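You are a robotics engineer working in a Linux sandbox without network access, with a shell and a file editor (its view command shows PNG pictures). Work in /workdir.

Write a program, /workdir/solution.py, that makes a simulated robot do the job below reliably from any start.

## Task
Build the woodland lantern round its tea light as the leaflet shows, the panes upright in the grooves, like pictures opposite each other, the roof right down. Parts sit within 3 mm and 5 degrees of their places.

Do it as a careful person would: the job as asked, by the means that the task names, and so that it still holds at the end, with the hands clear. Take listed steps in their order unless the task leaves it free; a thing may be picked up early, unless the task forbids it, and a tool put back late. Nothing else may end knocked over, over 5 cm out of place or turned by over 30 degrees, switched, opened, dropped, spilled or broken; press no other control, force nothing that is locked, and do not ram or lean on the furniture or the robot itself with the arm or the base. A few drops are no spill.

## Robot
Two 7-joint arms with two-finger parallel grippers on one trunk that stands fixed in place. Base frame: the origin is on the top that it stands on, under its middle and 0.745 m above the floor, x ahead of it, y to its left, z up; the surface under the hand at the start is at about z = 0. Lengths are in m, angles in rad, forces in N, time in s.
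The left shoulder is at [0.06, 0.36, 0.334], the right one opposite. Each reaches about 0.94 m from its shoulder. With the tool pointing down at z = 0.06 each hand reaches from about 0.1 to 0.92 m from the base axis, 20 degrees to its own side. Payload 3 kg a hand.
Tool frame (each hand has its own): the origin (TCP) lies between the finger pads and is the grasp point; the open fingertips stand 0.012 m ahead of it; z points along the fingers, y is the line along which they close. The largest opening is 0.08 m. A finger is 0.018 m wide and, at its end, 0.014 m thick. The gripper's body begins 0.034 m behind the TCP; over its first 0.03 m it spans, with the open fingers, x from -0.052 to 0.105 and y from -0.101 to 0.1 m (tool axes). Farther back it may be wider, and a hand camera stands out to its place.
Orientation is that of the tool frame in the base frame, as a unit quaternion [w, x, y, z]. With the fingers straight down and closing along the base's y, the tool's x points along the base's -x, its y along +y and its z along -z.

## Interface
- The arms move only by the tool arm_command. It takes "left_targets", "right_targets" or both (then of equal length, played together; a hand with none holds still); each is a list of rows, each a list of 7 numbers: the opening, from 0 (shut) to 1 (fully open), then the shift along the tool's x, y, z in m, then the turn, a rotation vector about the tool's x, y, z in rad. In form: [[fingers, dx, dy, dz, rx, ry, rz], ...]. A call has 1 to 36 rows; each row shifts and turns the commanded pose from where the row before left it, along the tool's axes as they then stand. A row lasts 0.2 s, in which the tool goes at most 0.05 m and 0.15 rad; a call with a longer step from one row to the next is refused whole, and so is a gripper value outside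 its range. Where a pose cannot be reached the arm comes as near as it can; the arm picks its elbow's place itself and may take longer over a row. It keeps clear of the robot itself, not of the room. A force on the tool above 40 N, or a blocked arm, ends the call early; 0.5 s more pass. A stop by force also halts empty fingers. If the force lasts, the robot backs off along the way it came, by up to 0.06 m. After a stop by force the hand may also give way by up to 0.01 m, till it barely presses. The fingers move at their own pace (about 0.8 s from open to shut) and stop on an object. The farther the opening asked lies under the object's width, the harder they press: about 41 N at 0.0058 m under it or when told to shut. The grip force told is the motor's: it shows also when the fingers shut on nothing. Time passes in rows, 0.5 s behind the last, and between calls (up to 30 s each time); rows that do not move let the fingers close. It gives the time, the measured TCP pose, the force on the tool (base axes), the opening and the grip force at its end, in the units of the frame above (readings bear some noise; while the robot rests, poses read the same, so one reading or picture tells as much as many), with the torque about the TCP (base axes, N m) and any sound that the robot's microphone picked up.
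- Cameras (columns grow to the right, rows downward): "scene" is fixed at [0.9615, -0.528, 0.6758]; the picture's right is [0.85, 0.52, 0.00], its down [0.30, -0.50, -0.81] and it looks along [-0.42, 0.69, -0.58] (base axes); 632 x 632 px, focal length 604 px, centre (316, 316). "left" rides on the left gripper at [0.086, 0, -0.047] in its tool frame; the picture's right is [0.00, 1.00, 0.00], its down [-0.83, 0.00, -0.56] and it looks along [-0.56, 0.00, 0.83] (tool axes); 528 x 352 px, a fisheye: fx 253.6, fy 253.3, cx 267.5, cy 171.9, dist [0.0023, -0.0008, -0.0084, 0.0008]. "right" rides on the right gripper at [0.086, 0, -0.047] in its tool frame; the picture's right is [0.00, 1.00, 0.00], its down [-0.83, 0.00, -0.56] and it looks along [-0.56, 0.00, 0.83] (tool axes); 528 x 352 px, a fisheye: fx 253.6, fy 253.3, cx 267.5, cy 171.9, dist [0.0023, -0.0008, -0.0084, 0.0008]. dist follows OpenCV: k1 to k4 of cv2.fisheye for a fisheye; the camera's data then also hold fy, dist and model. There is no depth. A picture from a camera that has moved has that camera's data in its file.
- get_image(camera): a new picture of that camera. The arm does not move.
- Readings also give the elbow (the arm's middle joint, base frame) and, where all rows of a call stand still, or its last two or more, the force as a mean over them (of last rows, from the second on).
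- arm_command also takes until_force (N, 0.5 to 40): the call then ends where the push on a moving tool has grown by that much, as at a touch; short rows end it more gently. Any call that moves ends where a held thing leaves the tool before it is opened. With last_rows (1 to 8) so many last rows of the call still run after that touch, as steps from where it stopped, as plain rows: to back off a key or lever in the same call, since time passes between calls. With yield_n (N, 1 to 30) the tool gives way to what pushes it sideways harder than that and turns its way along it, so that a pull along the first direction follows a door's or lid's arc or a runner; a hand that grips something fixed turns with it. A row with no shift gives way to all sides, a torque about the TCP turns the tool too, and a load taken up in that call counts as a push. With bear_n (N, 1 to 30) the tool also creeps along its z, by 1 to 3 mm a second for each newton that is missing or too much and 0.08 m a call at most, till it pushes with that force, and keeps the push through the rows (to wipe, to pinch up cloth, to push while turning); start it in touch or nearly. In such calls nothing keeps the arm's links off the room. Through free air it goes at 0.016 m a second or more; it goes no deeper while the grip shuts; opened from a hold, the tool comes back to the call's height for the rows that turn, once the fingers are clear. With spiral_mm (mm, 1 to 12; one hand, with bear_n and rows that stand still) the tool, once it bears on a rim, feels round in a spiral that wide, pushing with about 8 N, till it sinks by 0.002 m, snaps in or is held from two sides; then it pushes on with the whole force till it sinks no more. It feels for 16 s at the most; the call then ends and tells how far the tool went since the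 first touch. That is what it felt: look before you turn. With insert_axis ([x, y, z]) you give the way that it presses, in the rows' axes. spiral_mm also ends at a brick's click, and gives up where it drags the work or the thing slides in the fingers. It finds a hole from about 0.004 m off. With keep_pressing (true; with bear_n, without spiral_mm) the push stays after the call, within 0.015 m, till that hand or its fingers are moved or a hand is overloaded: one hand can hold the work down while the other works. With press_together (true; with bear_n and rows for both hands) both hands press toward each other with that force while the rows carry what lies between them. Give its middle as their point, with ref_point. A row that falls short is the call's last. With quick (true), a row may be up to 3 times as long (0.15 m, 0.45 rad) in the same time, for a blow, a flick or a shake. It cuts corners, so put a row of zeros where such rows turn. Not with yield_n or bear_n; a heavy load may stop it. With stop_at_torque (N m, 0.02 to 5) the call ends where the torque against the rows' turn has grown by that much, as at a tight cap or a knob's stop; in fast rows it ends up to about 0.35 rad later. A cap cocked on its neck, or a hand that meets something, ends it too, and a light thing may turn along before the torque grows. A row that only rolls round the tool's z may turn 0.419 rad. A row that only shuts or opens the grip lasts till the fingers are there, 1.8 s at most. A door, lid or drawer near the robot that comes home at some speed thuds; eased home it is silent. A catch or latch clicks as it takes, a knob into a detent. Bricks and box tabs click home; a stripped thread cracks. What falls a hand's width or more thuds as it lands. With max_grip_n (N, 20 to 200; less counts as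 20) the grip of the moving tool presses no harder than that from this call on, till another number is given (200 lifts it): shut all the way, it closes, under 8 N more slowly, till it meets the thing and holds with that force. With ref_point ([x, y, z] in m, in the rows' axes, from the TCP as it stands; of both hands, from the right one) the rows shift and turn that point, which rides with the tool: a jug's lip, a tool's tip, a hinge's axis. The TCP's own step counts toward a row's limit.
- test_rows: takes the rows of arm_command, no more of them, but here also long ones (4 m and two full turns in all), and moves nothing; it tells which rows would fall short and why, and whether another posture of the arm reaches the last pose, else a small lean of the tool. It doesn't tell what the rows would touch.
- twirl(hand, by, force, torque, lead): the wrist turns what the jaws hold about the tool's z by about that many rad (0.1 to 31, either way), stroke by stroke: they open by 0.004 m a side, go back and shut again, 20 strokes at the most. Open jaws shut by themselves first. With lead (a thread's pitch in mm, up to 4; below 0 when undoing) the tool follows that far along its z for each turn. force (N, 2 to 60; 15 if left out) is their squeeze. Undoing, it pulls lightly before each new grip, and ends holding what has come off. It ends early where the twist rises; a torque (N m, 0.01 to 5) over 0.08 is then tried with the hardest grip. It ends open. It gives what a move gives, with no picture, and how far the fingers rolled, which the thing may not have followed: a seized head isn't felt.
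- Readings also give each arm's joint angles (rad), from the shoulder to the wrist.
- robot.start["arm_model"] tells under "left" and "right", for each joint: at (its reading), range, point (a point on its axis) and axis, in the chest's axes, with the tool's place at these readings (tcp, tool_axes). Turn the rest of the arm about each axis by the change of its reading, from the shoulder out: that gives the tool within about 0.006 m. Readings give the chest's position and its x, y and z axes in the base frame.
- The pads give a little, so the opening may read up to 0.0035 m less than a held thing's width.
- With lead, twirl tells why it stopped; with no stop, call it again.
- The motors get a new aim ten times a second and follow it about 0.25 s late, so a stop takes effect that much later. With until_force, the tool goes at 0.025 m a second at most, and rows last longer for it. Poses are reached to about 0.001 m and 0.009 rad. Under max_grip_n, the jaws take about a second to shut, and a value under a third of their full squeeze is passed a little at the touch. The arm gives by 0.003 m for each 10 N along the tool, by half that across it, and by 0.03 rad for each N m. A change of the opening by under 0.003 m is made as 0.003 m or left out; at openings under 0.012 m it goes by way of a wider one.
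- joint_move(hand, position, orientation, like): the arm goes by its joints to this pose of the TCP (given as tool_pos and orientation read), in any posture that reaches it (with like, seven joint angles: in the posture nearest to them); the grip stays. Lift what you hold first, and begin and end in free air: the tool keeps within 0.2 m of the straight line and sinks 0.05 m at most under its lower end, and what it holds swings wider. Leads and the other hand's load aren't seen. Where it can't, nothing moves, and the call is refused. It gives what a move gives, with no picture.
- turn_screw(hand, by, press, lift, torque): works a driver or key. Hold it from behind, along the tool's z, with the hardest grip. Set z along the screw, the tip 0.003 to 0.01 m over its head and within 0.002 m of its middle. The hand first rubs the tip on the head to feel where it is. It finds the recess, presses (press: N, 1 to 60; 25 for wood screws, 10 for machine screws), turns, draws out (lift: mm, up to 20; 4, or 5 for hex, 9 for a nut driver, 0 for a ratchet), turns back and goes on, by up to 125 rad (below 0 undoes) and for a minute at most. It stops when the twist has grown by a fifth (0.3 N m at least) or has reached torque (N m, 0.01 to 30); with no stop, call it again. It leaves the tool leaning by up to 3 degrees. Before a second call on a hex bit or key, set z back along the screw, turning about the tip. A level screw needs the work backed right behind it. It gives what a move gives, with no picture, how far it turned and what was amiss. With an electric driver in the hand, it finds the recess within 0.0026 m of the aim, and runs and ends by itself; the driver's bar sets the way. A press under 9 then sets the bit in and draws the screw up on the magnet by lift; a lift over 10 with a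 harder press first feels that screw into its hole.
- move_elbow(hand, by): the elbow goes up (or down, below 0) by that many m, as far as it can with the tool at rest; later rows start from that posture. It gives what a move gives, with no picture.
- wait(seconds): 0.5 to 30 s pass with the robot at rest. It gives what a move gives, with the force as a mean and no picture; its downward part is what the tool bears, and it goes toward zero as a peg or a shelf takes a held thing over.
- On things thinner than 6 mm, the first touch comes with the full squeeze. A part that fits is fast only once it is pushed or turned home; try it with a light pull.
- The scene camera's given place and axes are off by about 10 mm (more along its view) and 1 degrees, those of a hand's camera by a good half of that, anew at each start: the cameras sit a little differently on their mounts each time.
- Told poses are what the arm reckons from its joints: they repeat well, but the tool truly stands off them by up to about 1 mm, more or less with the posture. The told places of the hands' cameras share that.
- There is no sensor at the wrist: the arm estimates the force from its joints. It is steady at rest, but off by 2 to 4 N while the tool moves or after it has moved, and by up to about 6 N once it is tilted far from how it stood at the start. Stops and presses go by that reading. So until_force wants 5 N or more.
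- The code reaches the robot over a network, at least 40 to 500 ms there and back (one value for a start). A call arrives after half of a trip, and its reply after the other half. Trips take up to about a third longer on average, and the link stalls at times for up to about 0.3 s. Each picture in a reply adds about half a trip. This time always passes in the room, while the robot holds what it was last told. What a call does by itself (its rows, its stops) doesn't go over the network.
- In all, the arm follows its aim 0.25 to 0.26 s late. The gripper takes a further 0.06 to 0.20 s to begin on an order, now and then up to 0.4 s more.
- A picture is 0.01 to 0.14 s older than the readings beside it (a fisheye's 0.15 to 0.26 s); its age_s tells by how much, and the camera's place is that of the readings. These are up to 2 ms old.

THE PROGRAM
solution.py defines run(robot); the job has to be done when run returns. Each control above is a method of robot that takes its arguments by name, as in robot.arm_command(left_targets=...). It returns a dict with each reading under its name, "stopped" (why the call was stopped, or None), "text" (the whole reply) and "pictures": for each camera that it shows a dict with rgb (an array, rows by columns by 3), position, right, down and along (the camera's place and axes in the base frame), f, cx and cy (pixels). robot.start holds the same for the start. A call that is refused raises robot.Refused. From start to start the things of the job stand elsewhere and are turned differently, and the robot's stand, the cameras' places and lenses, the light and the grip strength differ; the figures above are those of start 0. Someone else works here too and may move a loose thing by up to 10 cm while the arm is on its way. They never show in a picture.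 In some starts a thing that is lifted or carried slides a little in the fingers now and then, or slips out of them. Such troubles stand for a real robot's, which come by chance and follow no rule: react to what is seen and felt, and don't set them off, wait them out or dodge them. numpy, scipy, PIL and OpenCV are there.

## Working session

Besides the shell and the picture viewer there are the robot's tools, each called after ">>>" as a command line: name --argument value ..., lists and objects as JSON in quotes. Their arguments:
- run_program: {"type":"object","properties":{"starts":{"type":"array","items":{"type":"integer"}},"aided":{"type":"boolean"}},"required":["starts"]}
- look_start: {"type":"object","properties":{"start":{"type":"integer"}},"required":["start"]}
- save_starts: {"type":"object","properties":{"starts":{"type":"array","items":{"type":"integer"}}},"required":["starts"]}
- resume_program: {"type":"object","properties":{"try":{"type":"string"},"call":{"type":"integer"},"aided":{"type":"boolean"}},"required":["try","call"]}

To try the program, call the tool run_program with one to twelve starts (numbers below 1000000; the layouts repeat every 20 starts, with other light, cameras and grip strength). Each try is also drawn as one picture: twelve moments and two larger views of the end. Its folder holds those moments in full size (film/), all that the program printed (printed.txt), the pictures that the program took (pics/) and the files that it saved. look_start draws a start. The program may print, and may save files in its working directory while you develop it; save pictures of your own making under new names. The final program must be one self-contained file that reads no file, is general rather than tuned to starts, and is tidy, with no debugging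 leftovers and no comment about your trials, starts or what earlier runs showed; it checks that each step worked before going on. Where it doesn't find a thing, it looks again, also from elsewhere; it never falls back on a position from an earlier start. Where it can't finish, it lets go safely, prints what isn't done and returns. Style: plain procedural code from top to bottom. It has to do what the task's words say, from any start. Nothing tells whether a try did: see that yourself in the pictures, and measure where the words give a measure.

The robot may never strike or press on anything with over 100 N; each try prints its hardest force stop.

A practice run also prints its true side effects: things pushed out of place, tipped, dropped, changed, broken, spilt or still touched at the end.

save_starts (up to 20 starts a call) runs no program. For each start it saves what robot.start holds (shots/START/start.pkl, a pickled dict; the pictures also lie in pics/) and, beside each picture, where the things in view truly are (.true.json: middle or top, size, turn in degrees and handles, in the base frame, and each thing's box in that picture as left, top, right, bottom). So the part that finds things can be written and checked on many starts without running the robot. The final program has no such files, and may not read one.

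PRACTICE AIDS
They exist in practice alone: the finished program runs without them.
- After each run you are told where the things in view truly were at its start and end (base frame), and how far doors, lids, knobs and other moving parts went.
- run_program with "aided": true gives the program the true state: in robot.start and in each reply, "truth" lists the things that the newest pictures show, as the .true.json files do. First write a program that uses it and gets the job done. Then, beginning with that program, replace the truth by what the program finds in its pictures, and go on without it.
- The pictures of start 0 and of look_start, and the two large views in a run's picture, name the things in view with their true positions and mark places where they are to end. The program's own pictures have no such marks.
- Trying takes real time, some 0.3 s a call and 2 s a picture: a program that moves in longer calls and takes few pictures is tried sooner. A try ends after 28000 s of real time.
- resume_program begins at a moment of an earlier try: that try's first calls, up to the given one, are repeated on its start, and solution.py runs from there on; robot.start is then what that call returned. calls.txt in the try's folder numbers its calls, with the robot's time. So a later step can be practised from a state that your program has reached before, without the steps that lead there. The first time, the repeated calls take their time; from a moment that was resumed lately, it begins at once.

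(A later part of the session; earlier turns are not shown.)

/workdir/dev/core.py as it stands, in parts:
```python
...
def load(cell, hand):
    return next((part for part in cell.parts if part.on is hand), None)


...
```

```bash
cd /workdir && sed -n 1,400p dev/p2.py
```

```text
# ---------------------------------------------------------------- hands

class Trouble(Exception):
    """A step did not work out."""


def tool_pose(position, yaw=0.0, pitch=0.0):
    """Fingers down, the camera looking along yaw; a pitch below 0 raises its look."""
    return shift(*position) @ turn(z=yaw) @ turn(y=np.pi + pitch)


def raised(T, height):
    return shift(z=height) @ T


def backed(tool, length):
    return tool @ shift(z=-length)


def bearing(hand, tool):
    """A tool's pose as its place, its lean about x and y, and its yaw within the turn that the wrist allows."""
    lean = unit(np.cross((0, 0, -1), tool[:3, 2])) * np.arccos(np.clip(-tool[2, 2], -1, 1))
    yaw = heading(turn(*-lean) @ tool @ turn(y=np.pi))
    return np.r_[tool[:3, 3], lean[:2], (yaw + hand.side + np.pi) % (2 * np.pi) - np.pi - hand.side]


def awkwardness(hand, tool):
    """How far the hand is turned and leant from the way that suits it best."""
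    *_, about_x, about_y, yaw = bearing(hand, tool)
    return abs(yaw + hand.side * 0.6) + 5 * (about_x ** 2 + about_y ** 2)


def partner(cell, hand):
    return cell.right if hand is cell.left else cell.left


def read(cell, reply):
    for hand in (cell.left, cell.right):
        w, x, y, z = reply[hand.name + "_orientation"]
        hand.T = shift(*reply[hand.name + "_tool_pos"]) @ turn(*Rotation.from_quat([x, y, z, w]).as_rotvec())
        hand.width = reply[hand.name + "_opening"]
        hand.force = np.array(reply[hand.name + "_ft_force"])


def between(A, B, share):
    T = A @ turn(*offset(A, B)[3:] * share)
    T[:3, 3] += (B[:3, 3] - A[:3, 3]) * share
    return T


def move(cell, hand, goals, opening=None, pace=0.04, **options):
    """Takes the tool through the goals in straight lines; tells why it stopped early, if it did.

    Rows build on the commanded pose, so hand.aim keeps track of that.
    """
    if opening is not None:
        hand.opening = opening
    path = [hand.aim]
    for goal in goals:
        start, way = path[-1], offset(path[-1], goal)
        count = int(max(1, np.ceil(norm(way[:3]) / pace), np.ceil(norm(way[3:]) / 0.12)))
        path += [between(start, goal, (k + 1) / count) for k in range(count)]
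    for first in range(0, len(path) - 1, 36):
        legs = list(zip(path[first:first + 36], path[first + 1:]))
        rows = [[hand.opening / 0.08, *offset(A, B).tolist()] for A, B in legs]
        reply = cell.robot.arm_command(**{hand.name + "_targets": rows}, **options)
        read(cell, reply)
        hand.aim = legs[-1][1]
        if reply["stopped"]:
            passed = [between(A, B, share) for A, B in legs for share in np.linspace(0, 1, 41)]
            hand.aim = min(passed, key=lambda T: norm(offset(T, hand.T) * (1, 1, 1, 0.1, 0.1, 0.1)))
            return reply["stopped"]
    return None


def move_freely(cell, hand, goals, opening=None, pace=0.04):
    """A move that ends in free air, where the tool stands as commanded: a clear difference is an error in hand.aim."""
    stopped = move(cell, hand, goals, opening, pace)
    error = hand.T[:3, 3] - hand.aim[:3, 3]
    if stopped or norm(offset(hand.aim, hand.T) * (1, 1, 1, .1, .1, .1)) > 0.004: note("  off aim", hand.name, offset(hand.aim, hand.T) * 1e3, hand.force)
    if stopped or norm(offset(hand.aim, hand.T)[3:]) > 0.025:
        hand.aim = hand.T
    elif norm(error) > 0.0012:
        hand.aim = shift(*error) @ hand.aim
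    if stopped or norm(error) > 0.02:
        raise Trouble(stopped or "the arm fell short")


def lower(cell, hand, depth, force):
    """Lowers the tool by depth at most, ending where it bears on something with that force."""
    stopped = move(cell, hand, [raised(hand.aim, -depth)], pace=0.004, until_force=max(5, force - max(0, hand.force[2])))
    note("  lower", round(depth * 1e3, 1), bool(stopped), hand.force, hand.T[:3, 3] * 1e3)
    return stopped


def load(cell, hand):
    return next((part for part in cell.parts if part.on is hand), None)


def hand_bulk(opening, part=None):
    return bulk(gripper_pieces(opening) + CAMERA_AND_WRIST + (placed(part.T, part.name) if part else []))


def surroundings(cell, apart_from, floor=BOARD):
    around = bulk(cell.fixtures + [piece for part in cell.parts if part is not apart_from
                                   for piece in placed(world(part), part.name)])
    around.solids.append(np.array([[0, 0, 1, -floor]]))
    return around


def travel(cell, hand, goal, opening=None):
    """Goes to the goal over whatever stands in the way, with room for a carried part to slide."""
    part = load(cell, hand)
    body, around = hand_bulk(max(hand.width, opening or 0), part), surroundings(cell, part)
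    start, end = bearing(hand, hand.aim), bearing(hand, goal)
    count = 2 + int(max(norm(end[:3] - start[:3]) / 0.03, norm(end[3:] - start[3:]) / 0.11))
    path = [shift(x, y) @ turn(a, b) @ tool_pose((0, 0, 0), yaw) for x, y, _, a, b, yaw in np.linspace(start, end, count)]
    profiles = []
    for order in (1, -1):
        height, heights = 0, []
        for T, least in zip(path[::order], np.linspace(start[2], end[2], count)[::order]):
            height = max(height, least)
            while height < 0.35 and gap(body, raised(T, height), around) < 0.025:
                height += 0.005
            heights.append(height)
        profiles.append(heights[::order])
    heights = maximum_filter1d(np.min(profiles, axis=0), 3)
    move_freely(cell, hand, [raised(T, height) for T, height in zip(path, heights)] + [goal], opening)


def stand_by(cell, hand, goal):
    if norm(offset(hand.aim, goal)) > 0.02:
        travel(cell, hand, goal, 0.08)


# ---------------------------------------------------------------- looking round

KIT = {"roof": 1, "tea light": 1, "fir pane": 2, "toadstool pane": 2, "post": 4}
LEAFLET = box((-0.36, -0.135), (-0.35, 0.3), (-0.03,)) + box((-0.28,), (-0.35, 0.3), (0.26,))    # its room, from the foot


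def white_balance(rgb, otherwise):
    """Gains that give the blue-grey kit board its usual colour."""
    r, g, b = cv2.blur(rgb[:220], (5, 5)).astype(float).transpose(2, 0, 1)
    board = (b > 1.03 * r) & (g > r) & (g > 70)
    if board.sum() < 8000:
        return otherwise
    return np.array([135, 149, 158]) / np.median(rgb[:220][board], axis=0)


def look(cell, hand):
    picture = cell.robot.get_image(camera=hand.name)["pictures"][hand.name]
    hand.gain = white_balance(picture["rgb"], hand.gain)
    grippers = [(h.T, [planes(piece) for piece in gripper_pieces(h.width)], 0.002) for h in (cell.left, cell.right)]
    return make_view(picture, hand.T, hand.mount, hand.gain, grippers)


def resting_pose(cell, hand):
    return tool_pose((0.48, cell.middle[1] + hand.side * 0.28, 0.31), 0, 0.2)


def watching_pose(cell, hand):
    return tool_pose(cell.foot.T[:3, 3] + (0.13, hand.side * 0.17, 0.17), -hand.side * 2.22, -0.55)


def survey_poses(cell, hand, nudge=(0, 0, 0)):
    """Where a hand sees its half of the board from: aslant, from above, from behind and from its resting place."""
    spot = cell.middle + np.add(nudge, (0, 0.2, 0.2)) * (1, hand.side, 1)
    return [watching_pose(cell, hand), tool_pose(spot, -hand.side * QUARTER, 0.5),
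            tool_pose(spot + (-0.03, 0, 0.02), 0, 0.2), resting_pose(cell, hand)]


def tour(cell, hand, goals):
    views = []
    for goal in goals:
        travel(cell, hand, goal)
        views.append(look(cell, hand))
    return views


def sight_foot(view, near=None):
    """Finds the foot in one picture of a camera whose place, most of all along its view, is not yet known."""
    found = []
    for depth in (0, 0.012, -0.012, 0.024, -0.024):
        view.T = view.told @ MOUNT @ shift(z=depth) @ inv(MOUNT)
        for foot in search_standing([view], "foot", [], near=near):
            foot.seen_from = view.T
            found.append(foot)
        if any(foot.share > 0.78 for foot in found):
            break
    return max(found, key=lambda foot: foot.share, default=None)


def nearest_side(T, wanted):
    """Of the four poses in which a square part looks the same, the one turned most like the wanted one."""
    return min((T @ side for side in SIDES), key=lambda T: norm(offset(T, wanted)[3:]))


def find_foot(cell):
    """Finds the foot roughly, with cameras that are not yet calibrated; the leaflet stands behind it."""
    cell.left.mount.T = cell.right.mount.T = MOUNT
    for nudge in ((0, 0, 0), (-0.05, 0, 0.04), (0.08, 0, 0)):
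        for hand in (cell.left, cell.right):
            move_freely(cell, hand, [shift(*nudge) @ resting_pose(cell, hand)])
        feet = [sight_foot(look(cell, hand)) for hand in (cell.left, cell.right)]
        feet = [foot for foot in feet if foot and foot.share > 0.72]
        if feet:
            cell.foot = max(feet, key=lambda foot: foot.share)
            cell.foot.T = level(nearest_side(cell.foot.T, np.eye(4)))
            cell.parts, cell.middle = [cell.foot], cell.foot.T[:3, 3]
            cell.fixtures = [cell.middle + LEAFLET]
            return
    raise Trouble("the foot was not found")


def calibrate(cell, hand):
    """Finds where the camera really sits on the hand, from views of the foot all round."""
    foot = cell.foot
    centre = foot.T[:3, 3]
    around = [tool_pose(centre + (0, 0, 0.16), hand.side * 0.7), tool_pose(centre + (0.02, 0, 0.15)),
              tool_pose(centre + (0, 0, 0.16), -hand.side * QUARTER)]
    views = tour(cell, hand, around + survey_poses(cell, hand))
    good = []
    for view in views:
        seen = sight_foot(view, centre)
        view.T = view.told
        if seen and seen.share > 0.6:
            view.T = foot.T @ inv(nearest_side(seen.T, foot.T)) @ seen.seen_from
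            fit([view], [foot], [], [(view, view.T, spread(15, 15, 15, 15, 15, 15))])
            good.append(view)
    free = [(foot, level(foot.T), spread(20, 20, 0.4, 1, 1, 50)), (hand.mount, MOUNT, spread(8, 8, 15, 10, 10, 10))]
    if len(good) >= 5:
        fit(good, [foot], [], free + [(view, view.told, ARM_SPREAD) for view in good], (3, 3, 2, 1.5))
    note("cal", hand.name, len(good), offset(MOUNT, hand.mount.T) * 1e3, foot.T[:3, 3] * 1e3, np.array([support([view], foot, []) for view in views]), np.array([norm(offset(view.told, view.T)[:3]) * 1e3 for view in good]))
    if len(good) < 5 or any(norm(offset(view.told, view.T)[:3]) > 0.003 for view in good):
        raise Trouble("the views of the foot do not agree")
    return views[3:]


def missing(cell, name):
    return KIT[name] - sum(part.name == name for part in cell.parts)


def forget(cell, part):
    cell.parts = [other for other in cell.parts if other is not part]


def take_stock(cell, views, sure):
    """Looks for the parts that are not known: upright ones first, if they show as well as sure, then fallen ones."""
    for name in KIT:
        if missing(cell, name):
            upright = search_standing(views, name, cell.parts, missing(cell, name))
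            cell.parts += [part for part in upright if part.share > sure]
    for name in KIT:
        for _ in range(missing(cell, name)):
            part = search_fallen(views, name, cell.parts, cell.fixtures)
            note("  fallen", name, round(part.share, 2), middle(part) * 1e3, "tilt", round(np.degrees(np.arccos(part.T[2, 2]))), draw=(nearest_views(views, part.T[:3, 3]), [part], cell.parts))
            if part.share > 0.45:
                cell.parts.append(part)
    note("stock", *[f"{p.name[:4]} {p.share:.2f} {(world(p)[:2, 3] * 1e3).round()}" for p in cell.parts if p.on is None])


def holders(parts):
    """The rack and the stands, as blocks round the feet of the posts and panes that stand in them."""
    sizes = {"post": (0.016, 0.022), "fir pane": (0.01, 0.028), "toadstool pane": (0.01, 0.028)}
    return [part.T[:3, 3] + box((-x, x), (-y, y), (0, 0.014))
            for part in parts if part.name in sizes for x, y in [sizes[part.name]]]


def first_survey(cell):
    find_foot(cell)
    stand_by(cell, cell.right, resting_pose(cell, cell.right))
    take_stock(cell, calibrate(cell, cell.left) + calibrate(cell, cell.right), 0)
    cell.fixtures += holders(cell.parts)
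    cell.calibrated = True


def still_there(cell, views, part):
    """Whether a part shows about where it was, or is too hidden to tell; a loose one's pose is brought up to date."""
    others = [other for other in cell.parts if other is not part]
    seen = candidate(views, part.name, world(part), others, FALLEN if part.on else part.loose)
    matched = matches(nearest_views(views, middle(seen)), seen, others)
    note("  kept?", part.name, len(matched), round(matched.mean(), 2))
    if part.on is None:
        part.T = seen.T
    return len(matched) < 60 or matched.mean() > 0.45


def survey(cell, nudge):
    """Looks over the board again, forgets what is no longer in its place, and searches for it."""
    foot, views = cell.foot, []
    for hand in (cell.left, cell.right):
        views += tour(cell, hand, survey_poses(cell, hand, nudge))
    if not still_there(cell, views, foot):
        for found in search_standing(views, "foot", []):
            foot.T = nearest_side(found.T, foot.T)
    gone = [part for part in cell.parts if part is not foot and not still_there(cell, views, part)]
    for part in gone:
        forget(cell, part)
    take_stock(cell, views, 0.75)
    for part in gone:       # a part that was built in stays so, unless it has turned up elsewhere
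        twin = next((other for other in cell.parts if norm(middle(other) - middle(part)) < 0.008), None)
        if part.on is foot and (twin or missing(cell, part.name)):
            forget(cell, twin)
            cell.parts.append(part)


# ---------------------------------------------------------------- taking hold

FINGERTIP = 0.012


def grip(point, angle, width, opening, squeeze=200, feel=0.0, about=0.0, roll=0.0):
    """A way to hold a part: the tool's pose in the part's frame, and what the jaws read there.

    The jaws open as wide as opening on the way in and out, and go up to feel deeper if nothing is in their way.
    """
    return Record(T=turn(z=about) @ shift(*point) @ turn(y=angle) @ turn(z=roll),
                  width=width, opening=opening, squeeze=squeeze, feel=feel)


# A part is set in with its first grip, from above; the others are for picking it up when it has fallen.
PANE_GRIPS = ([grip((0, 0, 0.066), np.pi, 0.003, 0.018)]
              + [grip((x, 0, 0.014), 0, 0.003, 0.018, roll=roll) for x in (-0.02, 0, 0.02) for roll in (0, np.pi)]
              + [grip((-0.022, 0, z), QUARTER, 0.003, 0.018) for z in (0.014, 0.028)]
              + [grip((-0.012, 0, z), QUARTER, 0.072, 0.08, 20, 0.005, QUARTER) for z in (0.012, 0.022, 0.032)])
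POST_GRIPS = ([grip((0, 0, 0.084), np.pi, 0.016, 0.028)]
              + [grip((-0.008, 0, z), QUARTER + lean, 0.016, 0.028, feel=0.005)
                 for z in (0.015, 0.03, 0.045) for lean in (-0.6, -0.3, 0, 0.3)])
ROOF_GRIPS = ([grip((0, 0, 0.047), np.pi, 0.021, 0.044)]
              + [grip((x, 0.0535, -0.008), lean, 0.009, 0.024, feel=0.004, roll=roll)
                 for x in (-0.025, 0, 0.025) for lean in (-0.6, -0.3, 0, 0.3, 0.6) for roll in (0, np.pi)])
TEA_LIGHT_GRIPS = [grip((0, 0, 0.021), np.pi, 0.0365, 0.05, 20),
                   grip((-0.007, 0, 0.005), QUARTER - 0.48, 0.0365, 0.054, 20)]
GRIPS = {"tea light": TEA_LIGHT_GRIPS, "post": POST_GRIPS, "roof": ROOF_GRIPS,
         "fir pane": PANE_GRIPS, "toadstool pane": PANE_GRIPS}
TURNS = {"tea light": 24, "post": 4, "roof": 4, "fir pane": 2, "toadstool pane": 2}


def ways_round(part, T):
    """The poses in which the part looks as it does at T, the same way up."""
    return [T @ turn(z=2 * np.pi * k / TURNS[part.name]) for k in range(TURNS[part.name])]


def choose_grip(cell, hand, part):
    """The grip that leaves the hand most room and suits it best, or None if there is no room at all."""
    lowest = apply(part.T, SHAPES[part.name].corners)[:, 2].min()
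    around = surroundings(cell, part, min(lowest, BOARD) - 0.005)
    poses = ways_round(part, part.T)
    if part.name == "post":
        poses += ways_round(part, upside_down(part.T, part.name))
    options = []
    for k, way in enumerate(GRIPS[part.name]):
        upright = [T for T in poses if (T @ way.T)[2, 2] < -0.6]
        body = hand_bulk(way.opening) if upright else None
        for T in upright:
            room = min(gap(body, backed(T @ way.T, length), around) for length in (0, 0.025, 0.05))
            merit = min(room, 0.008) / 0.002 - awkwardness(hand, T @ way.T) / (2 if k else 1) - (3 if k else 0)
            options.append((room > -0.002, merit, room, T, way))
    if not options:
        return None
    roomy, _, room, part.T, way = max(options, key=lambda option: option[:2])
    note("  choose", [w is way for w in GRIPS[part.name]].index(True), round(room * 1e3, 1), bearing(hand, part.T @ way.T)[3:])
    return way if roomy else None


def check_hold(hand, part):
    if hand.width < part.grip.width - 0.0025:
        raise Trouble("it slipped from the fingers")


def take(cell, hand, part, way):
    """From a little way off: looks closely, goes in and shuts the jaws on the part."""
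    view = look(cell, hand)
    fit([view], [part], cell.parts, [(part, part.T, part.loose)], (6, 4, 3, 2, 1.5))
    note("  look", round(support([view], part, cell.parts), 2), world(part)[:3, 3] * 1e3, draw=([view], [part], cell.parts))
    if support([view], part, cell.parts) < 0.4:
        raise Trouble("it is not where it was seen")
    grasp = world(part) @ way.T
    move(cell, hand, [backed(grasp, 0.035)])
    if move(cell, hand, [backed(grasp, way.feel / 2)], until_force=10):
        raise Trouble("the fingers met something on their way")
    if way.feel:
        met = move(cell, hand, [backed(grasp, -way.feel)], pace=0.001, until_force=5)
        note("  feel", bool(met), offset(grasp, hand.T) * 1e3, hand.force)
    move(cell, hand, [hand.aim], 0, max_grip_n=way.squeeze)
    note("  grip", hand.width, offset(grasp, hand.T) * 1e3, hand.force)
    if abs(hand.width - way.width) > 0.002:
        raise Trouble("the grip missed it")
    x, _, z = offset(hand.T, grasp)[:3]
    part.T, part.on, part.grip = shift(x, 0, z) @ inv(way.T), hand, way


def pick(cell, hand, part, way):
    travel(cell, hand, backed(part.T @ way.T, 0.05), way.opening)
    take(cell, hand, part, way)
    part.source = hand.aim
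    move(cell, hand, [backed(hand.aim, 0.02)], pace=0.01)
```

```bash
cd /workdir && sed -n 400,770p dev/p2.py
```

```text
    move(cell, hand, [backed(hand.aim, 0.02)], pace=0.01)
    check_hold(hand, part)


def let_go(cell, hand, way, length):
    move(cell, hand, [hand.aim], min(0.08, way.width + 0.014))
    move_freely(cell, hand, [backed(hand.aim, length)], pace=0.02)


def between_pads(part):
    """The held part's pose with only the slide and swivel that the flat pads allow."""
    x, _, z, _, swivel, _ = offset(np.eye(4), part.T @ part.grip.T)
    return shift(x, 0, z) @ turn(y=swivel) @ inv(part.grip.T)


def follow_slide(cell, views, part, loose):
    """Tries whether the pictures fit clearly better if the part has slid or swivelled between the fingers."""
    swivels = [turn(y=angle) @ inv(part.grip.T) for angle in np.arange(-0.6, 0.61, 0.025)]
    slides = [shift(x, 0, z) for x in np.arange(-0.012, 0.013, 0.002) for z in np.arange(-0.012, 0.034, 0.002)]
    poses = (np.array(slides)[:, None] @ np.array(swivels)).reshape(-1, 4, 4)
    fit(views, [part], cell.parts, [(part, between_pads(part), loose)], (5, 4, 3, 2))
    tracked, before = part.T, matches(views, part, cell.parts)
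    part.T = inv(part.on.T) @ best_poses(views, SHAPES[part.name], part.on.T @ poses)[0]
    fit(views, [part], cell.parts, [(part, between_pads(part), loose)], (4, 3, 2))
    after = matches(views, part, cell.parts)
    gain = after.sum() - (~after).sum() - before.sum() + (~before).sum()
    if norm(offset(tracked, part.T) * (1, 1, 1, 0.03, 0.03, 0.03)) > 0.001:
        note("  slide?", gain, f"{before.sum()}/{len(before)} {after.sum()}/{len(after)}", offset(tracked, part.T) * 1e3)
    if gain < 20 or after.mean() < 0.55:
        part.T = tracked


def hand_over(cell, giver, part):
    """Passes a part that had fallen to the other hand, which takes it by its top."""
    taker, way = partner(cell, giver), GRIPS[part.name][0]
    giving, taking = hand_bulk(part.grip.opening), hand_bulk(way.opening)
    spot = cell.foot.T[:3, 3] + (0.12, 0, 0.19)
    across = unit(part.grip.T[:3, 2] - way.T[:3, 2])
    facing = turn(*Rotation.align_vectors([(0, -giver.side, 0)], [across])[0].as_rotvec())
    options = []
    for roll in np.arange(24) * np.pi / 12:
        tool = shift(*spot) @ turn(y=roll) @ facing @ shift(*-SHAPES[part.name].middle) @ inv(part.T)
        for T in ways_round(part, part.T):
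            room = gap(taking, T @ way.T, giving)
            merit = min(room, 0.012) / 0.001 - awkwardness(giver, tool) - awkwardness(taker, tool @ T @ way.T)
            options.append((merit, tool, T))
    _, tool, T = max(options, key=lambda option: option[0])
    part.T, part.grip = T, Record(**{**vars(part.grip), "T": inv(T) @ part.T @ part.grip.T})
    note("  pass", gap(taking, part.T @ way.T, giving), bearing(giver, tool)[3:], bearing(taker, tool @ part.T @ way.T)[3:])
    stand_by(cell, taker, resting_pose(cell, taker))
    travel(cell, giver, tool)
    travel(cell, taker, backed(world(part) @ way.T, 0.13), way.opening)
    move_freely(cell, taker, [backed(world(part) @ way.T, 0.07)])
    check_hold(giver, part)
    views = [look(cell, giver), look(cell, taker)]
    follow_slide(cell, views, part, FALLEN)
    note("  seen", [round(support([v], part, cell.parts), 2) for v in views], gap(taking, part.T @ way.T, giving), draw=(views, [part], cell.parts))
    if gap(taking, part.T @ way.T, giving) < 0.002:
        raise Trouble("there is no room for the other hand on it")
    move_freely(cell, taker, [backed(world(part) @ way.T, 0.05)])
    given = part.grip
    take(cell, taker, part, way)
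    let_go(cell, giver, given, 0.06)
    part.source = tool_pose((*spot[:2], BOARD + way.T[2, 3]))
    return taker


def put_back(cell, hand, part):
    """Sets a held part down where it came from."""
    slide = (part.T @ part.grip.T)[2, 3]
    travel(cell, hand, raised(part.source, 0.02 + slide))
    lower(cell, hand, 0.023, 8)


def drag(cell, hand, part):
    """Draws a lying part to a roomier place with the fingertips; tells whether there was a way to."""
    model, around = SHAPES[part.name], surroundings(cell, part, -0.02)
    body, closed = bulk(placed(part.T, part.name)), hand_bulk(0)
    tall, centre = around.points[around.points[:, 2] > 0.04], middle(part)

    def roominess(way):
        return min(norm(tall[:, :2] - (centre + way)[:2], axis=1).min(), 0.13) + min(gap(body, shift(*way), around), 0.03)

    def tightest(moving, T, way):
        return min(gap(moving, shift(*way * share) @ T, around) for share in np.linspace(0, 1, 7))

    ways = [length * turn(z=k * np.pi / 8)[:3, 0] for k in range(16) for length in (0.03, 0.06, 0.09, 0.12)]
    ways = [way for way in ways if (abs(centre + way - cell.middle - (0.035, 0, 0))[:2] < (0.125, 0.33)).all()
            and roominess(way) > roominess(0 * way) + 0.01
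            and tightest(body, np.eye(4), way) > min(gap(body, np.eye(4), around), 0) - 0.002]
    touches = apply(part.T, model.middle + 0.7 * (model.points[:12] - model.middle)) + (0, 0, model.corners[:, 1].max())
    tools = [backed(tool_pose(touch, k * np.pi / 8, pitch), FINGERTIP)
             for touch in touches for k in range(16) for pitch in (-0.4, 0, 0.4)]
    tools = [T for T in tools if tightest(closed, T, np.array([0, 0, 0.03])) > 0.004]
    tools.sort(key=lambda T: norm(T[:2, 3] - centre[:2]) / 0.01 + awkwardness(hand, T))
    note("  drag", len(ways), len(tools))
    if body.points[:, 2].max() > 0.065:
        return False
    for way in sorted(ways, key=lambda way: 0.1 * norm(way) - roominess(way))[:12]:
        for tool in tools[:60]:
            if tightest(closed, tool, way) > 0.004:
                travel(cell, hand, raised(tool, 0.03), 0)
                move(cell, hand, [raised(tool, 0.012)])
                lower(cell, hand, 0.025, 6)
                stopped = move(cell, hand, [shift(*way) @ hand.aim], pace=0.008, bear_n=6)
                note("  dragged", way * 1e3, stopped, hand.force, offset(hand.aim, hand.T) * 1e3)
                hand.aim = hand.T
                return True
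    return False


def take_out(cell, part):
    """Takes a part that is in the way out of the lantern again, back to where it came from."""
    source, hand = part.source, hand_for(cell, part.source[:3, 3])
    part.T, part.on, part.loose = world(part), None, STANDING
    way = choose_grip(cell, hand, part)
    if way is GRIPS[part.name][0]:
        pick(cell, hand, part, way)
        part.source = source


def hand_for(cell, point):
    return cell.left if point[1] > cell.foot.T[1, 3] else cell.right


def make_room(cell, hand, part):
    for each in (cell.left, cell.right):
        stand_by(cell, each, resting_pose(cell, each))
    built = [other for other in cell.parts if other.name == part.name and other.on is cell.foot]
    if not drag(cell, hand, part) and built:
        cell.current = min(built, key=lambda other: distance(apply(world(other), (0, 0, 0.03)), bulk(placed(part.T, part.name)).solids))
        take_out(cell, cell.current)


# ---------------------------------------------------------------- building


# top: height of the face to press on; straddle: the jaws' opening for that;
# lead: how far above its seat it meets the lantern; slack: how near its line it has to be there
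PANE = Record(top=0.082, straddle=0, lead=0.086, slack=0.0006)
FITTING = {"tea light": Record(top=0.019, straddle=0.018, lead=0.007, slack=0.0008),
           "post": Record(top=0.1, straddle=0, lead=0.014, slack=0.0006),
           "roof": Record(top=0.054, straddle=0, lead=0.007, slack=0.001),
           "fir pane": PANE, "toadstool pane": PANE}

# the leaflet's steps, with each part's seat in the foot's frame
STEPS = ([("tea light", shift(z=0.013))]
         + [("post", shift(x, y, 0.006)) for x in (-0.04, 0.04) for y in (-0.04, 0.04)]
         + [("fir pane", shift(x, 0, 0.02) @ turn(z=QUARTER)) for x in (-0.04, 0.04)]
         + [("toadstool pane", shift(0, y, 0.02)) for y in (-0.04, 0.04)]
         + [("roof", shift(z=0.099))])


def gauge(cell, hand, part):
    """Measures the foot, its posts and the part with both cameras, in the working arm's reckoning."""
    foot, watcher = cell.foot, partner(cell, hand)
    own, side = views = [look(cell, hand), look(cell, watcher)]
    posts = [post for post in cell.parts if post.name == "post" and post.on is foot and post is not part]
    free = [(foot, level(foot.T), spread(3, 3, 0.7, 2, 2, 20)), (side, side.told, spread(1.5, 1.5, 1.5, 3, 3, 3))]
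    free += [(post, post.seat, spread(0.4, 0.4, 0.2, 3, 3, 20)) for post in posts]
    fit(views, [foot] + posts, cell.parts, free, (5, 4, 3))
    if support(views, foot, cell.parts) < 0.5:
        note("  foot lost", draw=(views, [foot, part] + posts, cell.parts))
        raise Trouble("the foot is not where it was")
    if part.on is hand:
        follow_slide(cell, views, part, HELD)
        free.append((part, between_pads(part), HELD))
    else:
        free.append((part, part.seat, spread(0.4, 0.4, 0.4, 8, 8, 15)))
    fit(views, [foot, part] + posts, cell.parts, free, (2, 1.5, 1.5))
    shares = [support([view], p, cell.parts) for p in (foot, part) for view in views]
    note("  gauge", np.round(shares, 2), "seat", offset(foot.T @ part.seat, world(part)) * 1e3,
         *(["hand", offset(inv(part.grip.T), part.T) * 1e3] if part.on is hand else []),
         draw=(views, [foot, part] + posts, cell.parts))
    return np.mean([support([view], part, cell.parts) for view in views])


def gauge_held(cell, hand, part):
    check_hold(hand, part)
    if gauge(cell, hand, part) < 0.45:
        raise Trouble("it is not seen in the hand")


def mouth(cell, part):
    """Where the part has to be when it meets the lantern; panes and roof go by the posts' tops."""
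    T = raised(level(cell.foot.T) @ part.seat, FITTING[part.name].lead + cell.foot.T[2, 3] - BOARD)
    tops = [apply(inv(T) @ world(post), (0, 0, 0.1)) for post in cell.parts
            if post.name == "post" and post.on is cell.foot and part.seat[2, 3] > 0.015]
    tops = np.array([top[:2] for top in tops if norm(top[:2]) < 0.07])
    if len(tops):
        square = np.round(tops / 0.04) * 0.04
        twist = (square[:, 0] * tops[:, 1] - square[:, 1] * tops[:, 0]).sum() / (square ** 2).sum()
        T = T @ shift(*tops.mean(axis=0)) @ turn(z=twist)
    return T


def entry(cell, part):
    """How far the part's lower corners are off their line, and how far the last of them is in."""
    corners = SHAPES[part.name].corners
    corners = corners[corners[:, 2] == 0]
    errors = apply(inv(mouth(cell, part)) @ world(part), corners) - corners
    sideways = abs(errors.mean(axis=0))[:2] if part.name == "tea light" else abs(errors[:, :2]).max(axis=0)
    if part.name.endswith("pane"):
        sideways[0] /= 2        # its cut corners guide it along its width
    return sideways.max(), -errors[:, 2].max()


def line_up(cell, hand, part):
    """Brings the part just over its mouth, looking and correcting till it is on its line.

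    The arm sticks in tiny moves, so each correction comes down anew from above.
    """
    for attempt in range(5):
        goal = raised(mouth(cell, part), 0.004) @ inv(part.T)
        if attempt:
            goal = goal @ inv(hand.T) @ hand.aim
        move(cell, hand, [raised(goal, 0.008), raised(goal, 0.008), goal], until_force=8)
        gauge_held(cell, hand, part)
        note("  line", np.array(entry(cell, part)) * 1e3)
        if entry(cell, part)[0] < FITTING[part.name].slack:
            return


def height_over_seat(cell, part):
    return offset(cell.foot.T @ part.seat, world(part))[2]


def enter(cell, hand, part):
    """Tries the first few millimetres, and tells whether the part really went in."""
    lower(cell, hand, height_over_seat(cell, part) - FITTING[part.name].lead + 0.007, 8)
    gauge_held(cell, hand, part)
    sideways, depth = entry(cell, part)
    note("  enter", sideways * 1e3, depth * 1e3)
    return depth > 0.003 and sideways < 0.003


def set_in(cell, hand, part, seat):
    """Lowers the held part into its seat; if it catches on the way, it is drawn out and lined up anew."""
    part.seat = min(ways_round(part, seat), key=lambda T: awkwardness(hand, cell.foot.T @ T @ part.grip.T))
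    travel(cell, hand, raised(mouth(cell, part), 0.028) @ inv(part.T))
    for force in (8, 8, 8, 12, 16, 20):
        gauge_held(cell, hand, part)
        line_up(cell, hand, part)
        if enter(cell, hand, part):
            lower(cell, hand, height_over_seat(cell, part) + 0.002, force)
            if height_over_seat(cell, part) < 0.003:
                break
        out = FITTING[part.name].lead + 0.012 - height_over_seat(cell, part)
        move(cell, hand, [raised(hand.aim, out)], pace=0.006)
    else:
        raise Trouble("it does not go in")
    part.T, part.on = part.seat, cell.foot
    let_go(cell, hand, part.grip, 0.04)


def press_home(cell, hand, part):
    """Presses on the part with the fingertips; where they come to rest shows whether it is right down."""
    how = FITTING[part.name]
    touch = cell.foot.T @ part.seat @ shift(z=how.top + FINGERTIP) @ turn(y=np.pi)
    move(cell, hand, [hand.aim], how.straddle)
    move(cell, hand, [raised(touch, 0.022)])
    for force in (7, 14, 20):
        met = lower(cell, hand, hand.aim[2, 3] - touch[2, 3] + 0.007, force) or hand.force[2] > 6
        proud = hand.T[2, 3] - touch[2, 3]
        if proud < 0.0015:
            break
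    note("  press", met and True, round(proud * 1e3, 1))
    move_freely(cell, hand, [raised(touch, 0.04)], pace=0.02)
    if not met or not -0.003 < proud < 0.002:
        raise Trouble("it is not right down")


def check_seated(cell, hand, part):
    """Looks at the part from across the lantern."""
    aside = -1.25 * part.seat[:3, 3] if part.name.endswith("pane") else part.seat[:3, 3]
    goal = hand.aim.copy()
    goal[:2, 3] = apply(cell.foot.T, aside)[:2]
    travel(cell, hand, raised(goal, 0.01), 0.06)
    if gauge(cell, hand, part) < 0.35:
        raise Trouble("it is not seen in its place")


def fetch(cell, name):
    """Picks up the nearest part of this name that can be gripped; tells which hand holds it in the end."""
    def place(part):
        return middle(part)[:2] - cell.foot.T[:2, 3]

    spare = sorted((part for part in cell.parts if part.name == name and part.on is None), key=lambda p: norm(place(p)))
    for part in spare:
        hand = hand_for(cell, middle(part))
        note(name, hand.name)
        cell.current, other, way = part, partner(cell, hand), choose_grip(cell, hand, part)
        if way:
            apart = part.loose is STANDING and abs(place(part)[1]) > 0.1
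            stand_by(cell, other, watching_pose(cell, other) if apart else resting_pose(cell, other))
            pick(cell, hand, part, way)
            return hand if way is GRIPS[name][0] else hand_over(cell, hand, part)
        if part is spare[-1] or norm(place(part)) < 0.09:
            make_room(cell, hand, part)
            raise Trouble("there is no room to grip it")
    raise Trouble("it was not found")


def build_in(cell, name, seat):
    cell.current = None
    hand = fetch(cell, name)
    part, watcher = load(cell, hand), partner(cell, hand)
    stand_by(cell, watcher, watching_pose(cell, watcher))
    set_in(cell, hand, part, seat)
    press_home(cell, hand, part)
    check_seated(cell, hand, part)


def clear_hands(cell):
    """Sets down what is still held, opens both hands and draws them back; the part in work counts as lost."""
    for hand in sorted((cell.left, cell.right), key=lambda hand: load(cell, hand) is not None):
        part = load(cell, hand)
        if part and hand.width > part.grip.width - 0.0025:
            with suppress(Trouble):
                put_back(cell, hand, part)
        forget(cell, part)
        move(cell, hand, [hand.aim], min(0.08, hand.width + 0.014))
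        move(cell, hand, [backed(hand.aim, 0.03)], pace=0.02)
        travel(cell, hand, resting_pose(cell, hand), 0.08)
    forget(cell, cell.current)


def steps_left(cell):
    filled = [part.seat[:3, 3] for part in cell.parts if part.on is cell.foot]
    return [(name, seat) for name, seat in STEPS if all(norm(seat[:3, 3] - place) > 0.001 for place in filled)]


def build(cell):
    """Works through the leaflet; after a setback it looks round again, each time from somewhere else."""
    for nudge in 4 * [(0, 0, 0), (0, 0, 0), (0.1, -0.04, 0.01), (0, -0.12, 0.04)]:
        try:
            if cell.calibrated:
                clear_hands(cell)
                survey(cell, nudge)
            else:
                first_survey(cell)
            while steps_left(cell):
                build_in(cell, *steps_left(cell)[0])
            for hand in (cell.left, cell.right):
                stand_by(cell, hand, resting_pose(cell, hand))
            return
        except Trouble as trouble:
            note("TROUBLE", trouble)
            setback = trouble
    raise setback


def run(robot):
    left, right = (Record(name=name, side=side, on=None, opening=0.08, gain=np.ones(3), mount=Record(T=MOUNT, on=None))
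                   for name, side in (("left", 1), ("right", -1)))
    cell = Record(robot=robot, left=left, right=right, middle=np.array([0.5, 0, BOARD]),
                  foot=None, parts=[], fixtures=[], current=None, calibrated=False)
    read(cell, robot.start)
    left.aim, right.aim = left.T, right.T
    try:
        build(cell)
        note("done")
    except (Trouble, robot.Refused) as trouble:
        print(f"Stopped: {trouble}. Not built in: {', '.join(name for name, _ in steps_left(cell)) or 'nothing'}.")
        if cell.calibrated:
            with suppress(Trouble, robot.Refused):
                clear_hands(cell)
```

```bash
cd /workdir && cat dev/tail.py dev/exp1.py dev/exp4.py; cat dev/dv.py; cat dev/st.py dev/tr.py; ls; ls tries 2>/dev/null | tail -30
```

```text
# ---- development wrapper
import pickle as _pickle, sys as _sys, traceback as _tb, time as _time
_run = run
DRAWN = {}; DROP = []
def note(*a, draw=None):
    print('%3d' % len(_REC.log), *[np.array2string(x, precision=2 if abs(x).max() <= 1 else 1, suppress_small=True, max_line_width=200).replace('  ', ' ').replace('  ', ' ').replace('[ ', '[') if isinstance(x, np.ndarray) else x for x in a], flush=True)
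    if draw:
        views, targets, parts = draw
        idx = {id(p): i for i, p in enumerate(parts)}
        DRAWN[len(_REC.log)] = ([(v.index, v.T, v.mount.T) for v in views], [(t.name, world(t)) for t in targets], [(p.name, world(p)) for p in parts if not any(p is t for t in targets)])
_look = look
def look(cell, hand):
    v = _look(cell, hand); v.index = len(_REC.log) - 1; return v
class _Rec:
    def __init__(s, r): s.r = r; s.log = [('start', {}, r.start)]; s.start = r.start; s.Refused = r.Refused
    def __getattr__(s, k):
        def f(**kw):
            if k == 'arm_command' and DROP:
                frac, width = DROP.pop(); key = [a for a in kw if a.endswith('_targets')][0]; rows = [list(r) for r in kw[key]]
                n = int(frac * len(rows)); rows = rows[:n + 3]
                for r in rows[n:]: r[0] = min(1, (width + 0.008) / 0.08)
                s.r.arm_command(**{key: rows + [[rows[-1][0]] + [0] * 6] * 2})
                out = dict(s.r.arm_command(**{key: [[0] * 7]})); out['stopped'] = 'injected drop'
                s.log.append((k, kw, out)); note('NOTE injected drop', n, len(kw[key])); return out
            out = getattr(s.r, k)(**kw); s.log.append((k, kw, out)); return out
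        return f
def run(robot):
    rec = _Rec(robot); old = _sys.stdout; _sys.stdout = open('log.txt', 'w'); globals()['_REC'] = rec; t = _time.process_time()
    try: _run(rec)
    except Exception: _tb.print_exc(file=_sys.stdout)
    finally:
        _pickle.dump(DRAWN, open('drawn.pkl', 'wb')); _pickle.dump(rec.log, open('log.pkl', 'wb')); _sys.stdout.close(); _sys.stdout = old
        print(''.join(open('log.txt').readlines()[-2:])[-300:], 'calls', len(rec.log), 'cpu', round(_time.process_time() - t))

PLAN = globals().get('PLAN', {'post': 1, 'pane': 1, 'roof': 0.3, 'tea light': 0.3})
_set_in = set_in
_state = {}
def set_in(cell, hand, part, seat):
    if 'rng' not in _state:
        rng = _state['rng'] = np.random.default_rng(int(abs(cell.robot.start['left_tool_pos'][0]) * 1e6) + int(cell.robot.start['pictures']['left']['rgb'].sum()))
        _state['at'] = {k: (rng.integers(4) if k in ('post', 'pane') else 0) if rng.random() < p else -1 for k, p in PLAN.items()}; _state['n'] = {}
    kind = 'pane' if part.name.endswith('pane') else part.name
    n = _state['n'][kind] = _state['n'].get(kind, -1) + 1
    if n == _state['at'][kind]: DROP.append((_state['rng'].random() * 0.9, part.grip.width))
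    _set_in(cell, hand, part, seat)

def build(cell):
    first_survey(cell); hand = cell.right; F = cell.foot.T[:3, 3]
    part = max((p for p in cell.parts if p.name.endswith('pane')), key=lambda p: p.T[0, 3] + p.T[1, 3])
    name = part.name
    pick(cell, hand, part, choose_grip(cell, hand, part))
    travel(cell, hand, tool_pose(F + (0.11, -0.15, 0.075), 0, 0) @ turn(z=1.57) @ turn(x=0.25)); move(cell, hand, [hand.aim] * 3, 0.03)
    move(cell, hand, [raised(hand.aim, 0.1)]); forget(cell, part)
    def truth():
        tr = cell.robot.get_image(camera='scene')['truth']
        t = [t for t in tr if t['name'] == name and t['tilt'] > 45]; b = [t for t in tr if 'board' in t['name']]
        return (np.array(t[0]['centre']), t[0]['yaw'], b[0]['centre']) if t else (None, 0, 0)
    travel(cell, hand, resting_pose(cell, hand), 0)
    c, yaw, b = truth(); note('start', c, yaw, b)
    for pitch, opening, force, pace, wait in [(0,0,6,.008,0),(0,0,6,.008,4),(0.25,0,6,.008,4),(-0.4,0,6,.008,4),(0,0,4,.008,4),(0.25,0,4,.008,4),(0,0,6,.003,4),(0.25,0,6,.003,4),(0,0.03,6,.008,4),(0,0,6,.016,4),(0,0,0,.008,0),(0.25,0,0,.008,0)]:
        way = np.array([0, -0.07 if c[1] > F[1] - 0.2 else 0.07, 0]); way[0] = np.clip(F[0] + 0.13 - c[0], -.03, .03)
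        tool = backed(tool_pose(c + (0, 0, 0.0015), np.pi * 0, pitch), FINGERTIP)
        travel(cell, hand, raised(tool, 0.03), opening); move(cell, hand, [raised(tool, 0.012)]); lower(cell, hand, 0.025, 6)
        if force: move(cell, hand, [hand.aim] * wait + [shift(*way) @ hand.aim], pace=pace, bear_n=force)
        else: move(cell, hand, [raised(hand.aim, -0.0015), shift(*way) @ raised(hand.aim, -0.0015)], pace=pace)
        f = hand.force; hand.aim = hand.T
        move(cell, hand, [raised(hand.aim, 0.05)]); travel(cell, hand, shift(-0.05, 0, 0) @ resting_pose(cell, hand))
        c2, yaw, b = truth(); note('RES', pitch, opening, force, pace, wait, 'way', way * 1e3, 'got', (c2 - c) * 1e3, yaw, f, b); c = c2
import sys,pickle,cv2,numpy as np,time,glob
np.set_printoptions(precision=3,suppress=True,linewidth=200)
exec(open('/workdir/dev/p1.py').read()+open('/workdir/dev/p2.py').read())
class Replay:
    class Refused(Exception): pass
    def __init__(s,run): s.log=pickle.load(open(f'/workdir/runs/{run}/log.pkl','rb')); s.start=s.log[0][2]; s.i=0
    def __getattr__(s,k):
        def f(**kw):
            s.i+=1
            if s.i>=len(s.log) or s.log[s.i][0]!=k: raise EOFError(f'diverged at {s.i}')
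            return s.log[s.i][2]
        return f
def newcell(robot):
    left, right = (Record(name=name, side=side, on=None, opening=0.08, gain=np.ones(3), mount=Record(T=MOUNT, on=None)) for name, side in (("left", 1), ("right", -1)))
    cell = Record(robot=robot, left=left, right=right, foot=None, parts=[]); read(cell,robot.start); return cell
def allviews(run):
    R=Replay(run); cell=newcell(R); out=[]
    for i,(k,kw,r) in enumerate(R.log[1:],1):
        if k=='get_image' and kw['camera']!='scene':
            R.i=i-1; v=look(cell,getattr(cell,kw['camera'])); v.h=kw['camera']; v.i=i; v.truth=r.get('truth'); out.append(v)
        elif 'clock' in r: read(cell,r)
    return cell,out
def overlay(v,targets,parts,Z=3,reach=2,pad=12,size=None):
    im=cv2.resize(np.clip(v.image,0,255).astype(np.uint8),None,fx=Z,fy=Z,interpolation=cv2.INTER_CUBIC); U=[]
    for t in targets:
        P,m,g,c=edge_misses(v,t,parts,reach)
        if not len(P): continue
        uv=pixels(v,apply(inv(camera(v)),P)); U.append(uv)
        for a,mm,cc in zip(uv,m,c):
            cv2.circle(im,tuple(np.round((a+.5)*Z-.5).astype(int)),max(1,Z//3),(0,0,255) if cc<.1 else (0,255,0) if abs(mm)<.6 else (255,255,0) if abs(mm)<1.2 else (255,0,255),-1)
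    if size:
        U=np.concatenate(U) if U else np.array([[0,0],[528,352]]); lo,hi=U.min(0)-pad,U.max(0)+pad; c=(lo+hi)/2; s=min(size[0]/(hi-lo)[0],size[1]/(hi-lo)[1])/Z
        M=np.array([[s,0,size[0]/2-s*Z*c[0]],[0,s,size[1]/2-s*Z*c[1]]]); im=cv2.warpAffine(im,M,size,flags=cv2.INTER_AREA if s<1 else cv2.INTER_LINEAR)
    return im
def sheet(ims,cols=3,out='/workdir/pics/a.png'):
    ims=[np.clip(i,0,255).astype(np.uint8) for i in ims]
    while len(ims)%cols: ims.append(ims[0]*0)
    cv2.imwrite(out,np.vstack([np.hstack(ims[k:k+cols]) for k in range(0,len(ims),cols)])[...,::-1])
def mkpart(name,x,y,z=BOARD,yaw=0): return Record(name=name,T=shift(x,y,z)@turn(z=yaw),on=None)
class Rerun:
    def __init__(s,run): s.D=pickle.load(open(f'/workdir/runs/{run}/drawn.pkl','rb')); s.R=Replay(run)
    def cellat(s,i):
        cell=newcell(s.R); read(cell,[r for k,kw,r in s.R.log[:i] if 'clock' in r][-1]); return cell
    def viewat(s,i):
        cell=s.cellat(i); s.R.i=i-1; hand=getattr(cell,s.R.log[i][1]['camera'])
        v=look(cell,hand); v.truth=s.R.log[i][2].get('truth'); v.index=i; return v
    def get(s,a):
        views,targets,others=s.D[a]; V=[]
        for i,t,m in views:
            v=s.viewat(i); v.T=t; v.mount=Record(T=m,on=None); V.append(v)
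        return V,[Record(name=n,T=t,on=None) for n,t in targets],[Record(name=n,T=t,on=None) for n,t in others]
def crop(v,p,half,size=450):
    uv=pixels(v,apply(inv(camera(v)),[p]))[0]; z=size/(2*half*253/norm(camera(v)[:3,3]-p))
    return cv2.warpAffine(v.image,np.array([[z,0,size/2-z*uv[0]],[0,z,size/2-z*uv[1]]]),(size,size),flags=cv2.INTER_CUBIC)
def final(s):
    X=Rerun(s); a=max(X.D); V,T,O=X.get(a); tr={}
    for v in V:
        for t in v.truth: tr[(t['name'],tuple(np.round(t['centre'],2)))]=t
    return X,V,O,list(tr.values())
def closest(V,p,n=1):
    p=np.array(p); ok=[v for v in V if in_picture(v,pixels(v,apply(inv(camera(v)),[p])))[0] and not any(hidden(apply(inv(T),[p]),apply(inv(T),camera(v)[:3,3]),s,.01)[0] for T,S,_ in v.hands for s in S)]
    return sorted(ok,key=lambda v:norm(camera(v)[:3,3]-p))[:n]
def firstviews(X,V):
    """the earliest views from the same poses"""
    out=[]
    for v in V:
        cam=X.R.log[v.index][1]['camera']; best=None
        for i,(k,kw,r) in enumerate(X.R.log[:70]):
            if k=='get_image' and kw['camera']==cam:
                d=norm(offset(getattr(X.cellat(i),cam).T,v.told))
                if best is None or d<best[0]: best=(d,i)
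        w=X.viewat(best[1]); w.mount=v.mount; w.d=best[0]; out.append(w)
    return out
import sys,re,glob,numpy as np
for d in sorted(glob.glob(f'/workdir/runs/{sys.argv[1]}*')):
    L=open(d+'/log.txt').read().splitlines(); out=[]; cur=''; odd=False
    for l in L:
        m=re.match(r'\s*\d+ (tea light|post|fir pane|toadstool pane|roof) (left|right)',l)
        if m: cur=m.group(1)
        if re.search('TROUBLE|lost|fallen|stopped|off aim|  pass|  seen|  feel|Error|Trouble',l) or re.search('choose [1-9]',l): out.append(cur[:4]+':'+re.sub(r'\s+',' ',l.strip())[:110])
        m=re.search(r'slide\? (-?\d+) (\d+)/(\d+) (\d+)/(\d+)',l)
        if m and int(m.group(1))>=20 and int(m.group(4))/int(m.group(5))>=.55: out.append(cur[:4]+':'+l.strip())
    P=[float(l.split()[-1]) for l in L if ' press ' in l] or [0]
    print(d.split('/')[-1],'DONE' if L[-1].endswith('done') else 'FAILED','lines',sum(' line ' in l for l in L),'enters',sum(' enter ' in l for l in L),'press',min(P),max(P))
    if len(sys.argv)<3 or not L[-1].endswith('done'):
        for o in out: print('  ',o)
import sys,re
run=sys.argv[1]; lo=int(sys.argv[2]) if len(sys.argv)>2 else 0; hi=int(sys.argv[3]) if len(sys.argv)>3 else 9999
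pat=sys.argv[4] if len(sys.argv)>4 else 'TROUBLE|fallen|choose [1-9]|choose 0 -|dragged|  pass|  seen|off aim|lost|  feel'
line=''
for l in open(f'/workdir/runs/{run}/log.txt'):
    m=re.match(r'\s*(\d+) ',l)
    if m and lo<=int(m.group(1))<=hi and re.search(pat,l):
        l=re.sub(r'np.float64','',re.sub(r'\s+',' ',l.strip())); l=re.sub(r'(\.\d{4})\d+',r'\1',l); l=l.replace('toadstool pane','toad').replace('fir pane','fir')
        if 'dragged' in l: l=l[:l.index(']')+8]
        if 'choose' in l: l=l[:l.index('[')]
        if re.match(r'\d+ pass',l): l=l[:l.index('[')]
        print(l[:100],end='\n' if 'TROUBLE' in l else ' | ')
print()
dev
pics
runs
shots
solution.py
start0
```

```bash
cd /workdir && ls shots | head -30; python3 - <<'E'
import json,glob
for s in (0,1,2,3,4,5):
    f=sorted(glob.glob(f'shots/{s}/pics/*scene*.true.json'))
    if not f: print(glob.glob(f'shots/{s}/*')); continue
    t=json.load(open(f[0])); t=t if isinstance(t,list) else t.get('things',t)
    F=[x for x in t if 'foot' in x['name']][0]['centre']
    print(s,[round(v,3) for v in F],[(x['name'][:6],round(x['centre'][0]-F[0],3),round(x['centre'][1]-F[1],3),round(x.get('yaw',0))) for x in t if 'post'!=x['name'][:4]])
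E
```

```text
0
1
10
11
12
13
14
15
16
17
18
19
2
3
4
5
6
7
8
9
0 [0.49, 0.05, 0.019] [('electr', 0.177, 0.109, 166), ('groove', -0.08, 0.146, 90), ('groove', -0.08, 0.192, 90), ('groove', -0.08, 0.238, 90), ('groove', -0.08, 0.284, 90), ('fir pa', -0.075, -0.165, 90), ('toadst', -0.075, -0.27, 90), ('toadst', 0.02, -0.165, 90), ('fir pa', 0.02, -0.27, 90), ('lanter', 0.065, 0.324, 161), ('lanter', 0.0, 0.0, 90), ('lanter', 0.035, 0.0, 90), ('lanter', -0.259, -0.036, 87)]
1 [0.49, 0.05, 0.019] [('electr', 0.12, 0.102, -55), ('groove', -0.08, 0.146, 90), ('groove', -0.08, 0.192, 90), ('groove', -0.08, 0.238, 90), ('groove', -0.08, 0.284, 90), ('fir pa', -0.075, -0.165, 90), ('toadst', -0.075, -0.27, 90), ('toadst', 0.02, -0.165, 90), ('fir pa', 0.02, -0.27, 90), ('lanter', 0.079, 0.332, 71), ('lanter', 0.0, 0.0, 90), ('lanter', 0.035, 0.0, 90), ('lanter', -0.252, -0.011, 85)]
2 [0.54, 0.05, 0.019] [('electr', 0.156, 0.141, -111), ('groove', -0.08, 0.146, 90), ('groove', -0.08, 0.192, 90), ('groove', -0.08, 0.238, 90), ('groove', -0.08, 0.284, 90), ('fir pa', -0.075, -0.165, 90), ('toadst', -0.075, -0.27, 90), ('toadst', 0.02, -0.165, 90), ('fir pa', 0.02, -0.27, 90), ('lanter', 0.091, 0.296, 98), ('lanter', 0.0, 0.0, 90), ('lanter', 0.035, 0.0, 90)]
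3 [0.44, 0.05, 0.019] [('electr', 0.138, 0.167, 100), ('groove', -0.08, 0.146, 90), ('groove', -0.08, 0.192, 90), ('groove', -0.08, 0.238, 90), ('groove', -0.08, 0.284, 90), ('fir pa', -0.075, -0.165, 90), ('toadst', -0.075, -0.27, 90), ('toadst', 0.02, -0.165, 90), ('fir pa', 0.02, -0.27, 90), ('lanter', 0.01, 0.278, -77), ('lanter', 0.0, 0.0, 90), ('lanter', 0.035, 0.0, 90)]
4 [0.49, 0.0, 0.019] [('electr', 0.175, 0.186, -130), ('groove', -0.08, 0.146, 90), ('groove', -0.08, 0.192, 90), ('groove', -0.08, 0.238, 90), ('groove', -0.08, 0.284, 90), ('fir pa', -0.075, -0.165, 90), ('toadst', -0.075, -0.27, 90), ('toadst', 0.02, -0.165, 90), ('fir pa', 0.02, -0.27, 90), ('lanter', 0.067, 0.344, -151), ('lanter', -0.249, 0.041, 89), ('lanter', 0.0, 0.0, 90), ('lanter', 0.035, 0.0, 90)]
5 [0.54, -0.05, 0.019] [('electr', 0.155, 0.186, -99), ('groove', -0.08, 0.146, 90), ('groove', -0.08, 0.192, 90), ('groove', -0.08, 0.238, 90), ('groove', -0.08, 0.284, 90), ('fir pa', -0.075, -0.165, 90), ('toadst', -0.075, -0.27, 90), ('toadst', 0.02, -0.165, 90), ('fir pa', 0.02, -0.27, 90), ('lanter', 0.036, 0.258, -91), ('lanter', 0.0, 0.0, 90), ('lanter', 0.035, 0.0, 90), ('lanter', -0.243, -0.123, 91)]
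```

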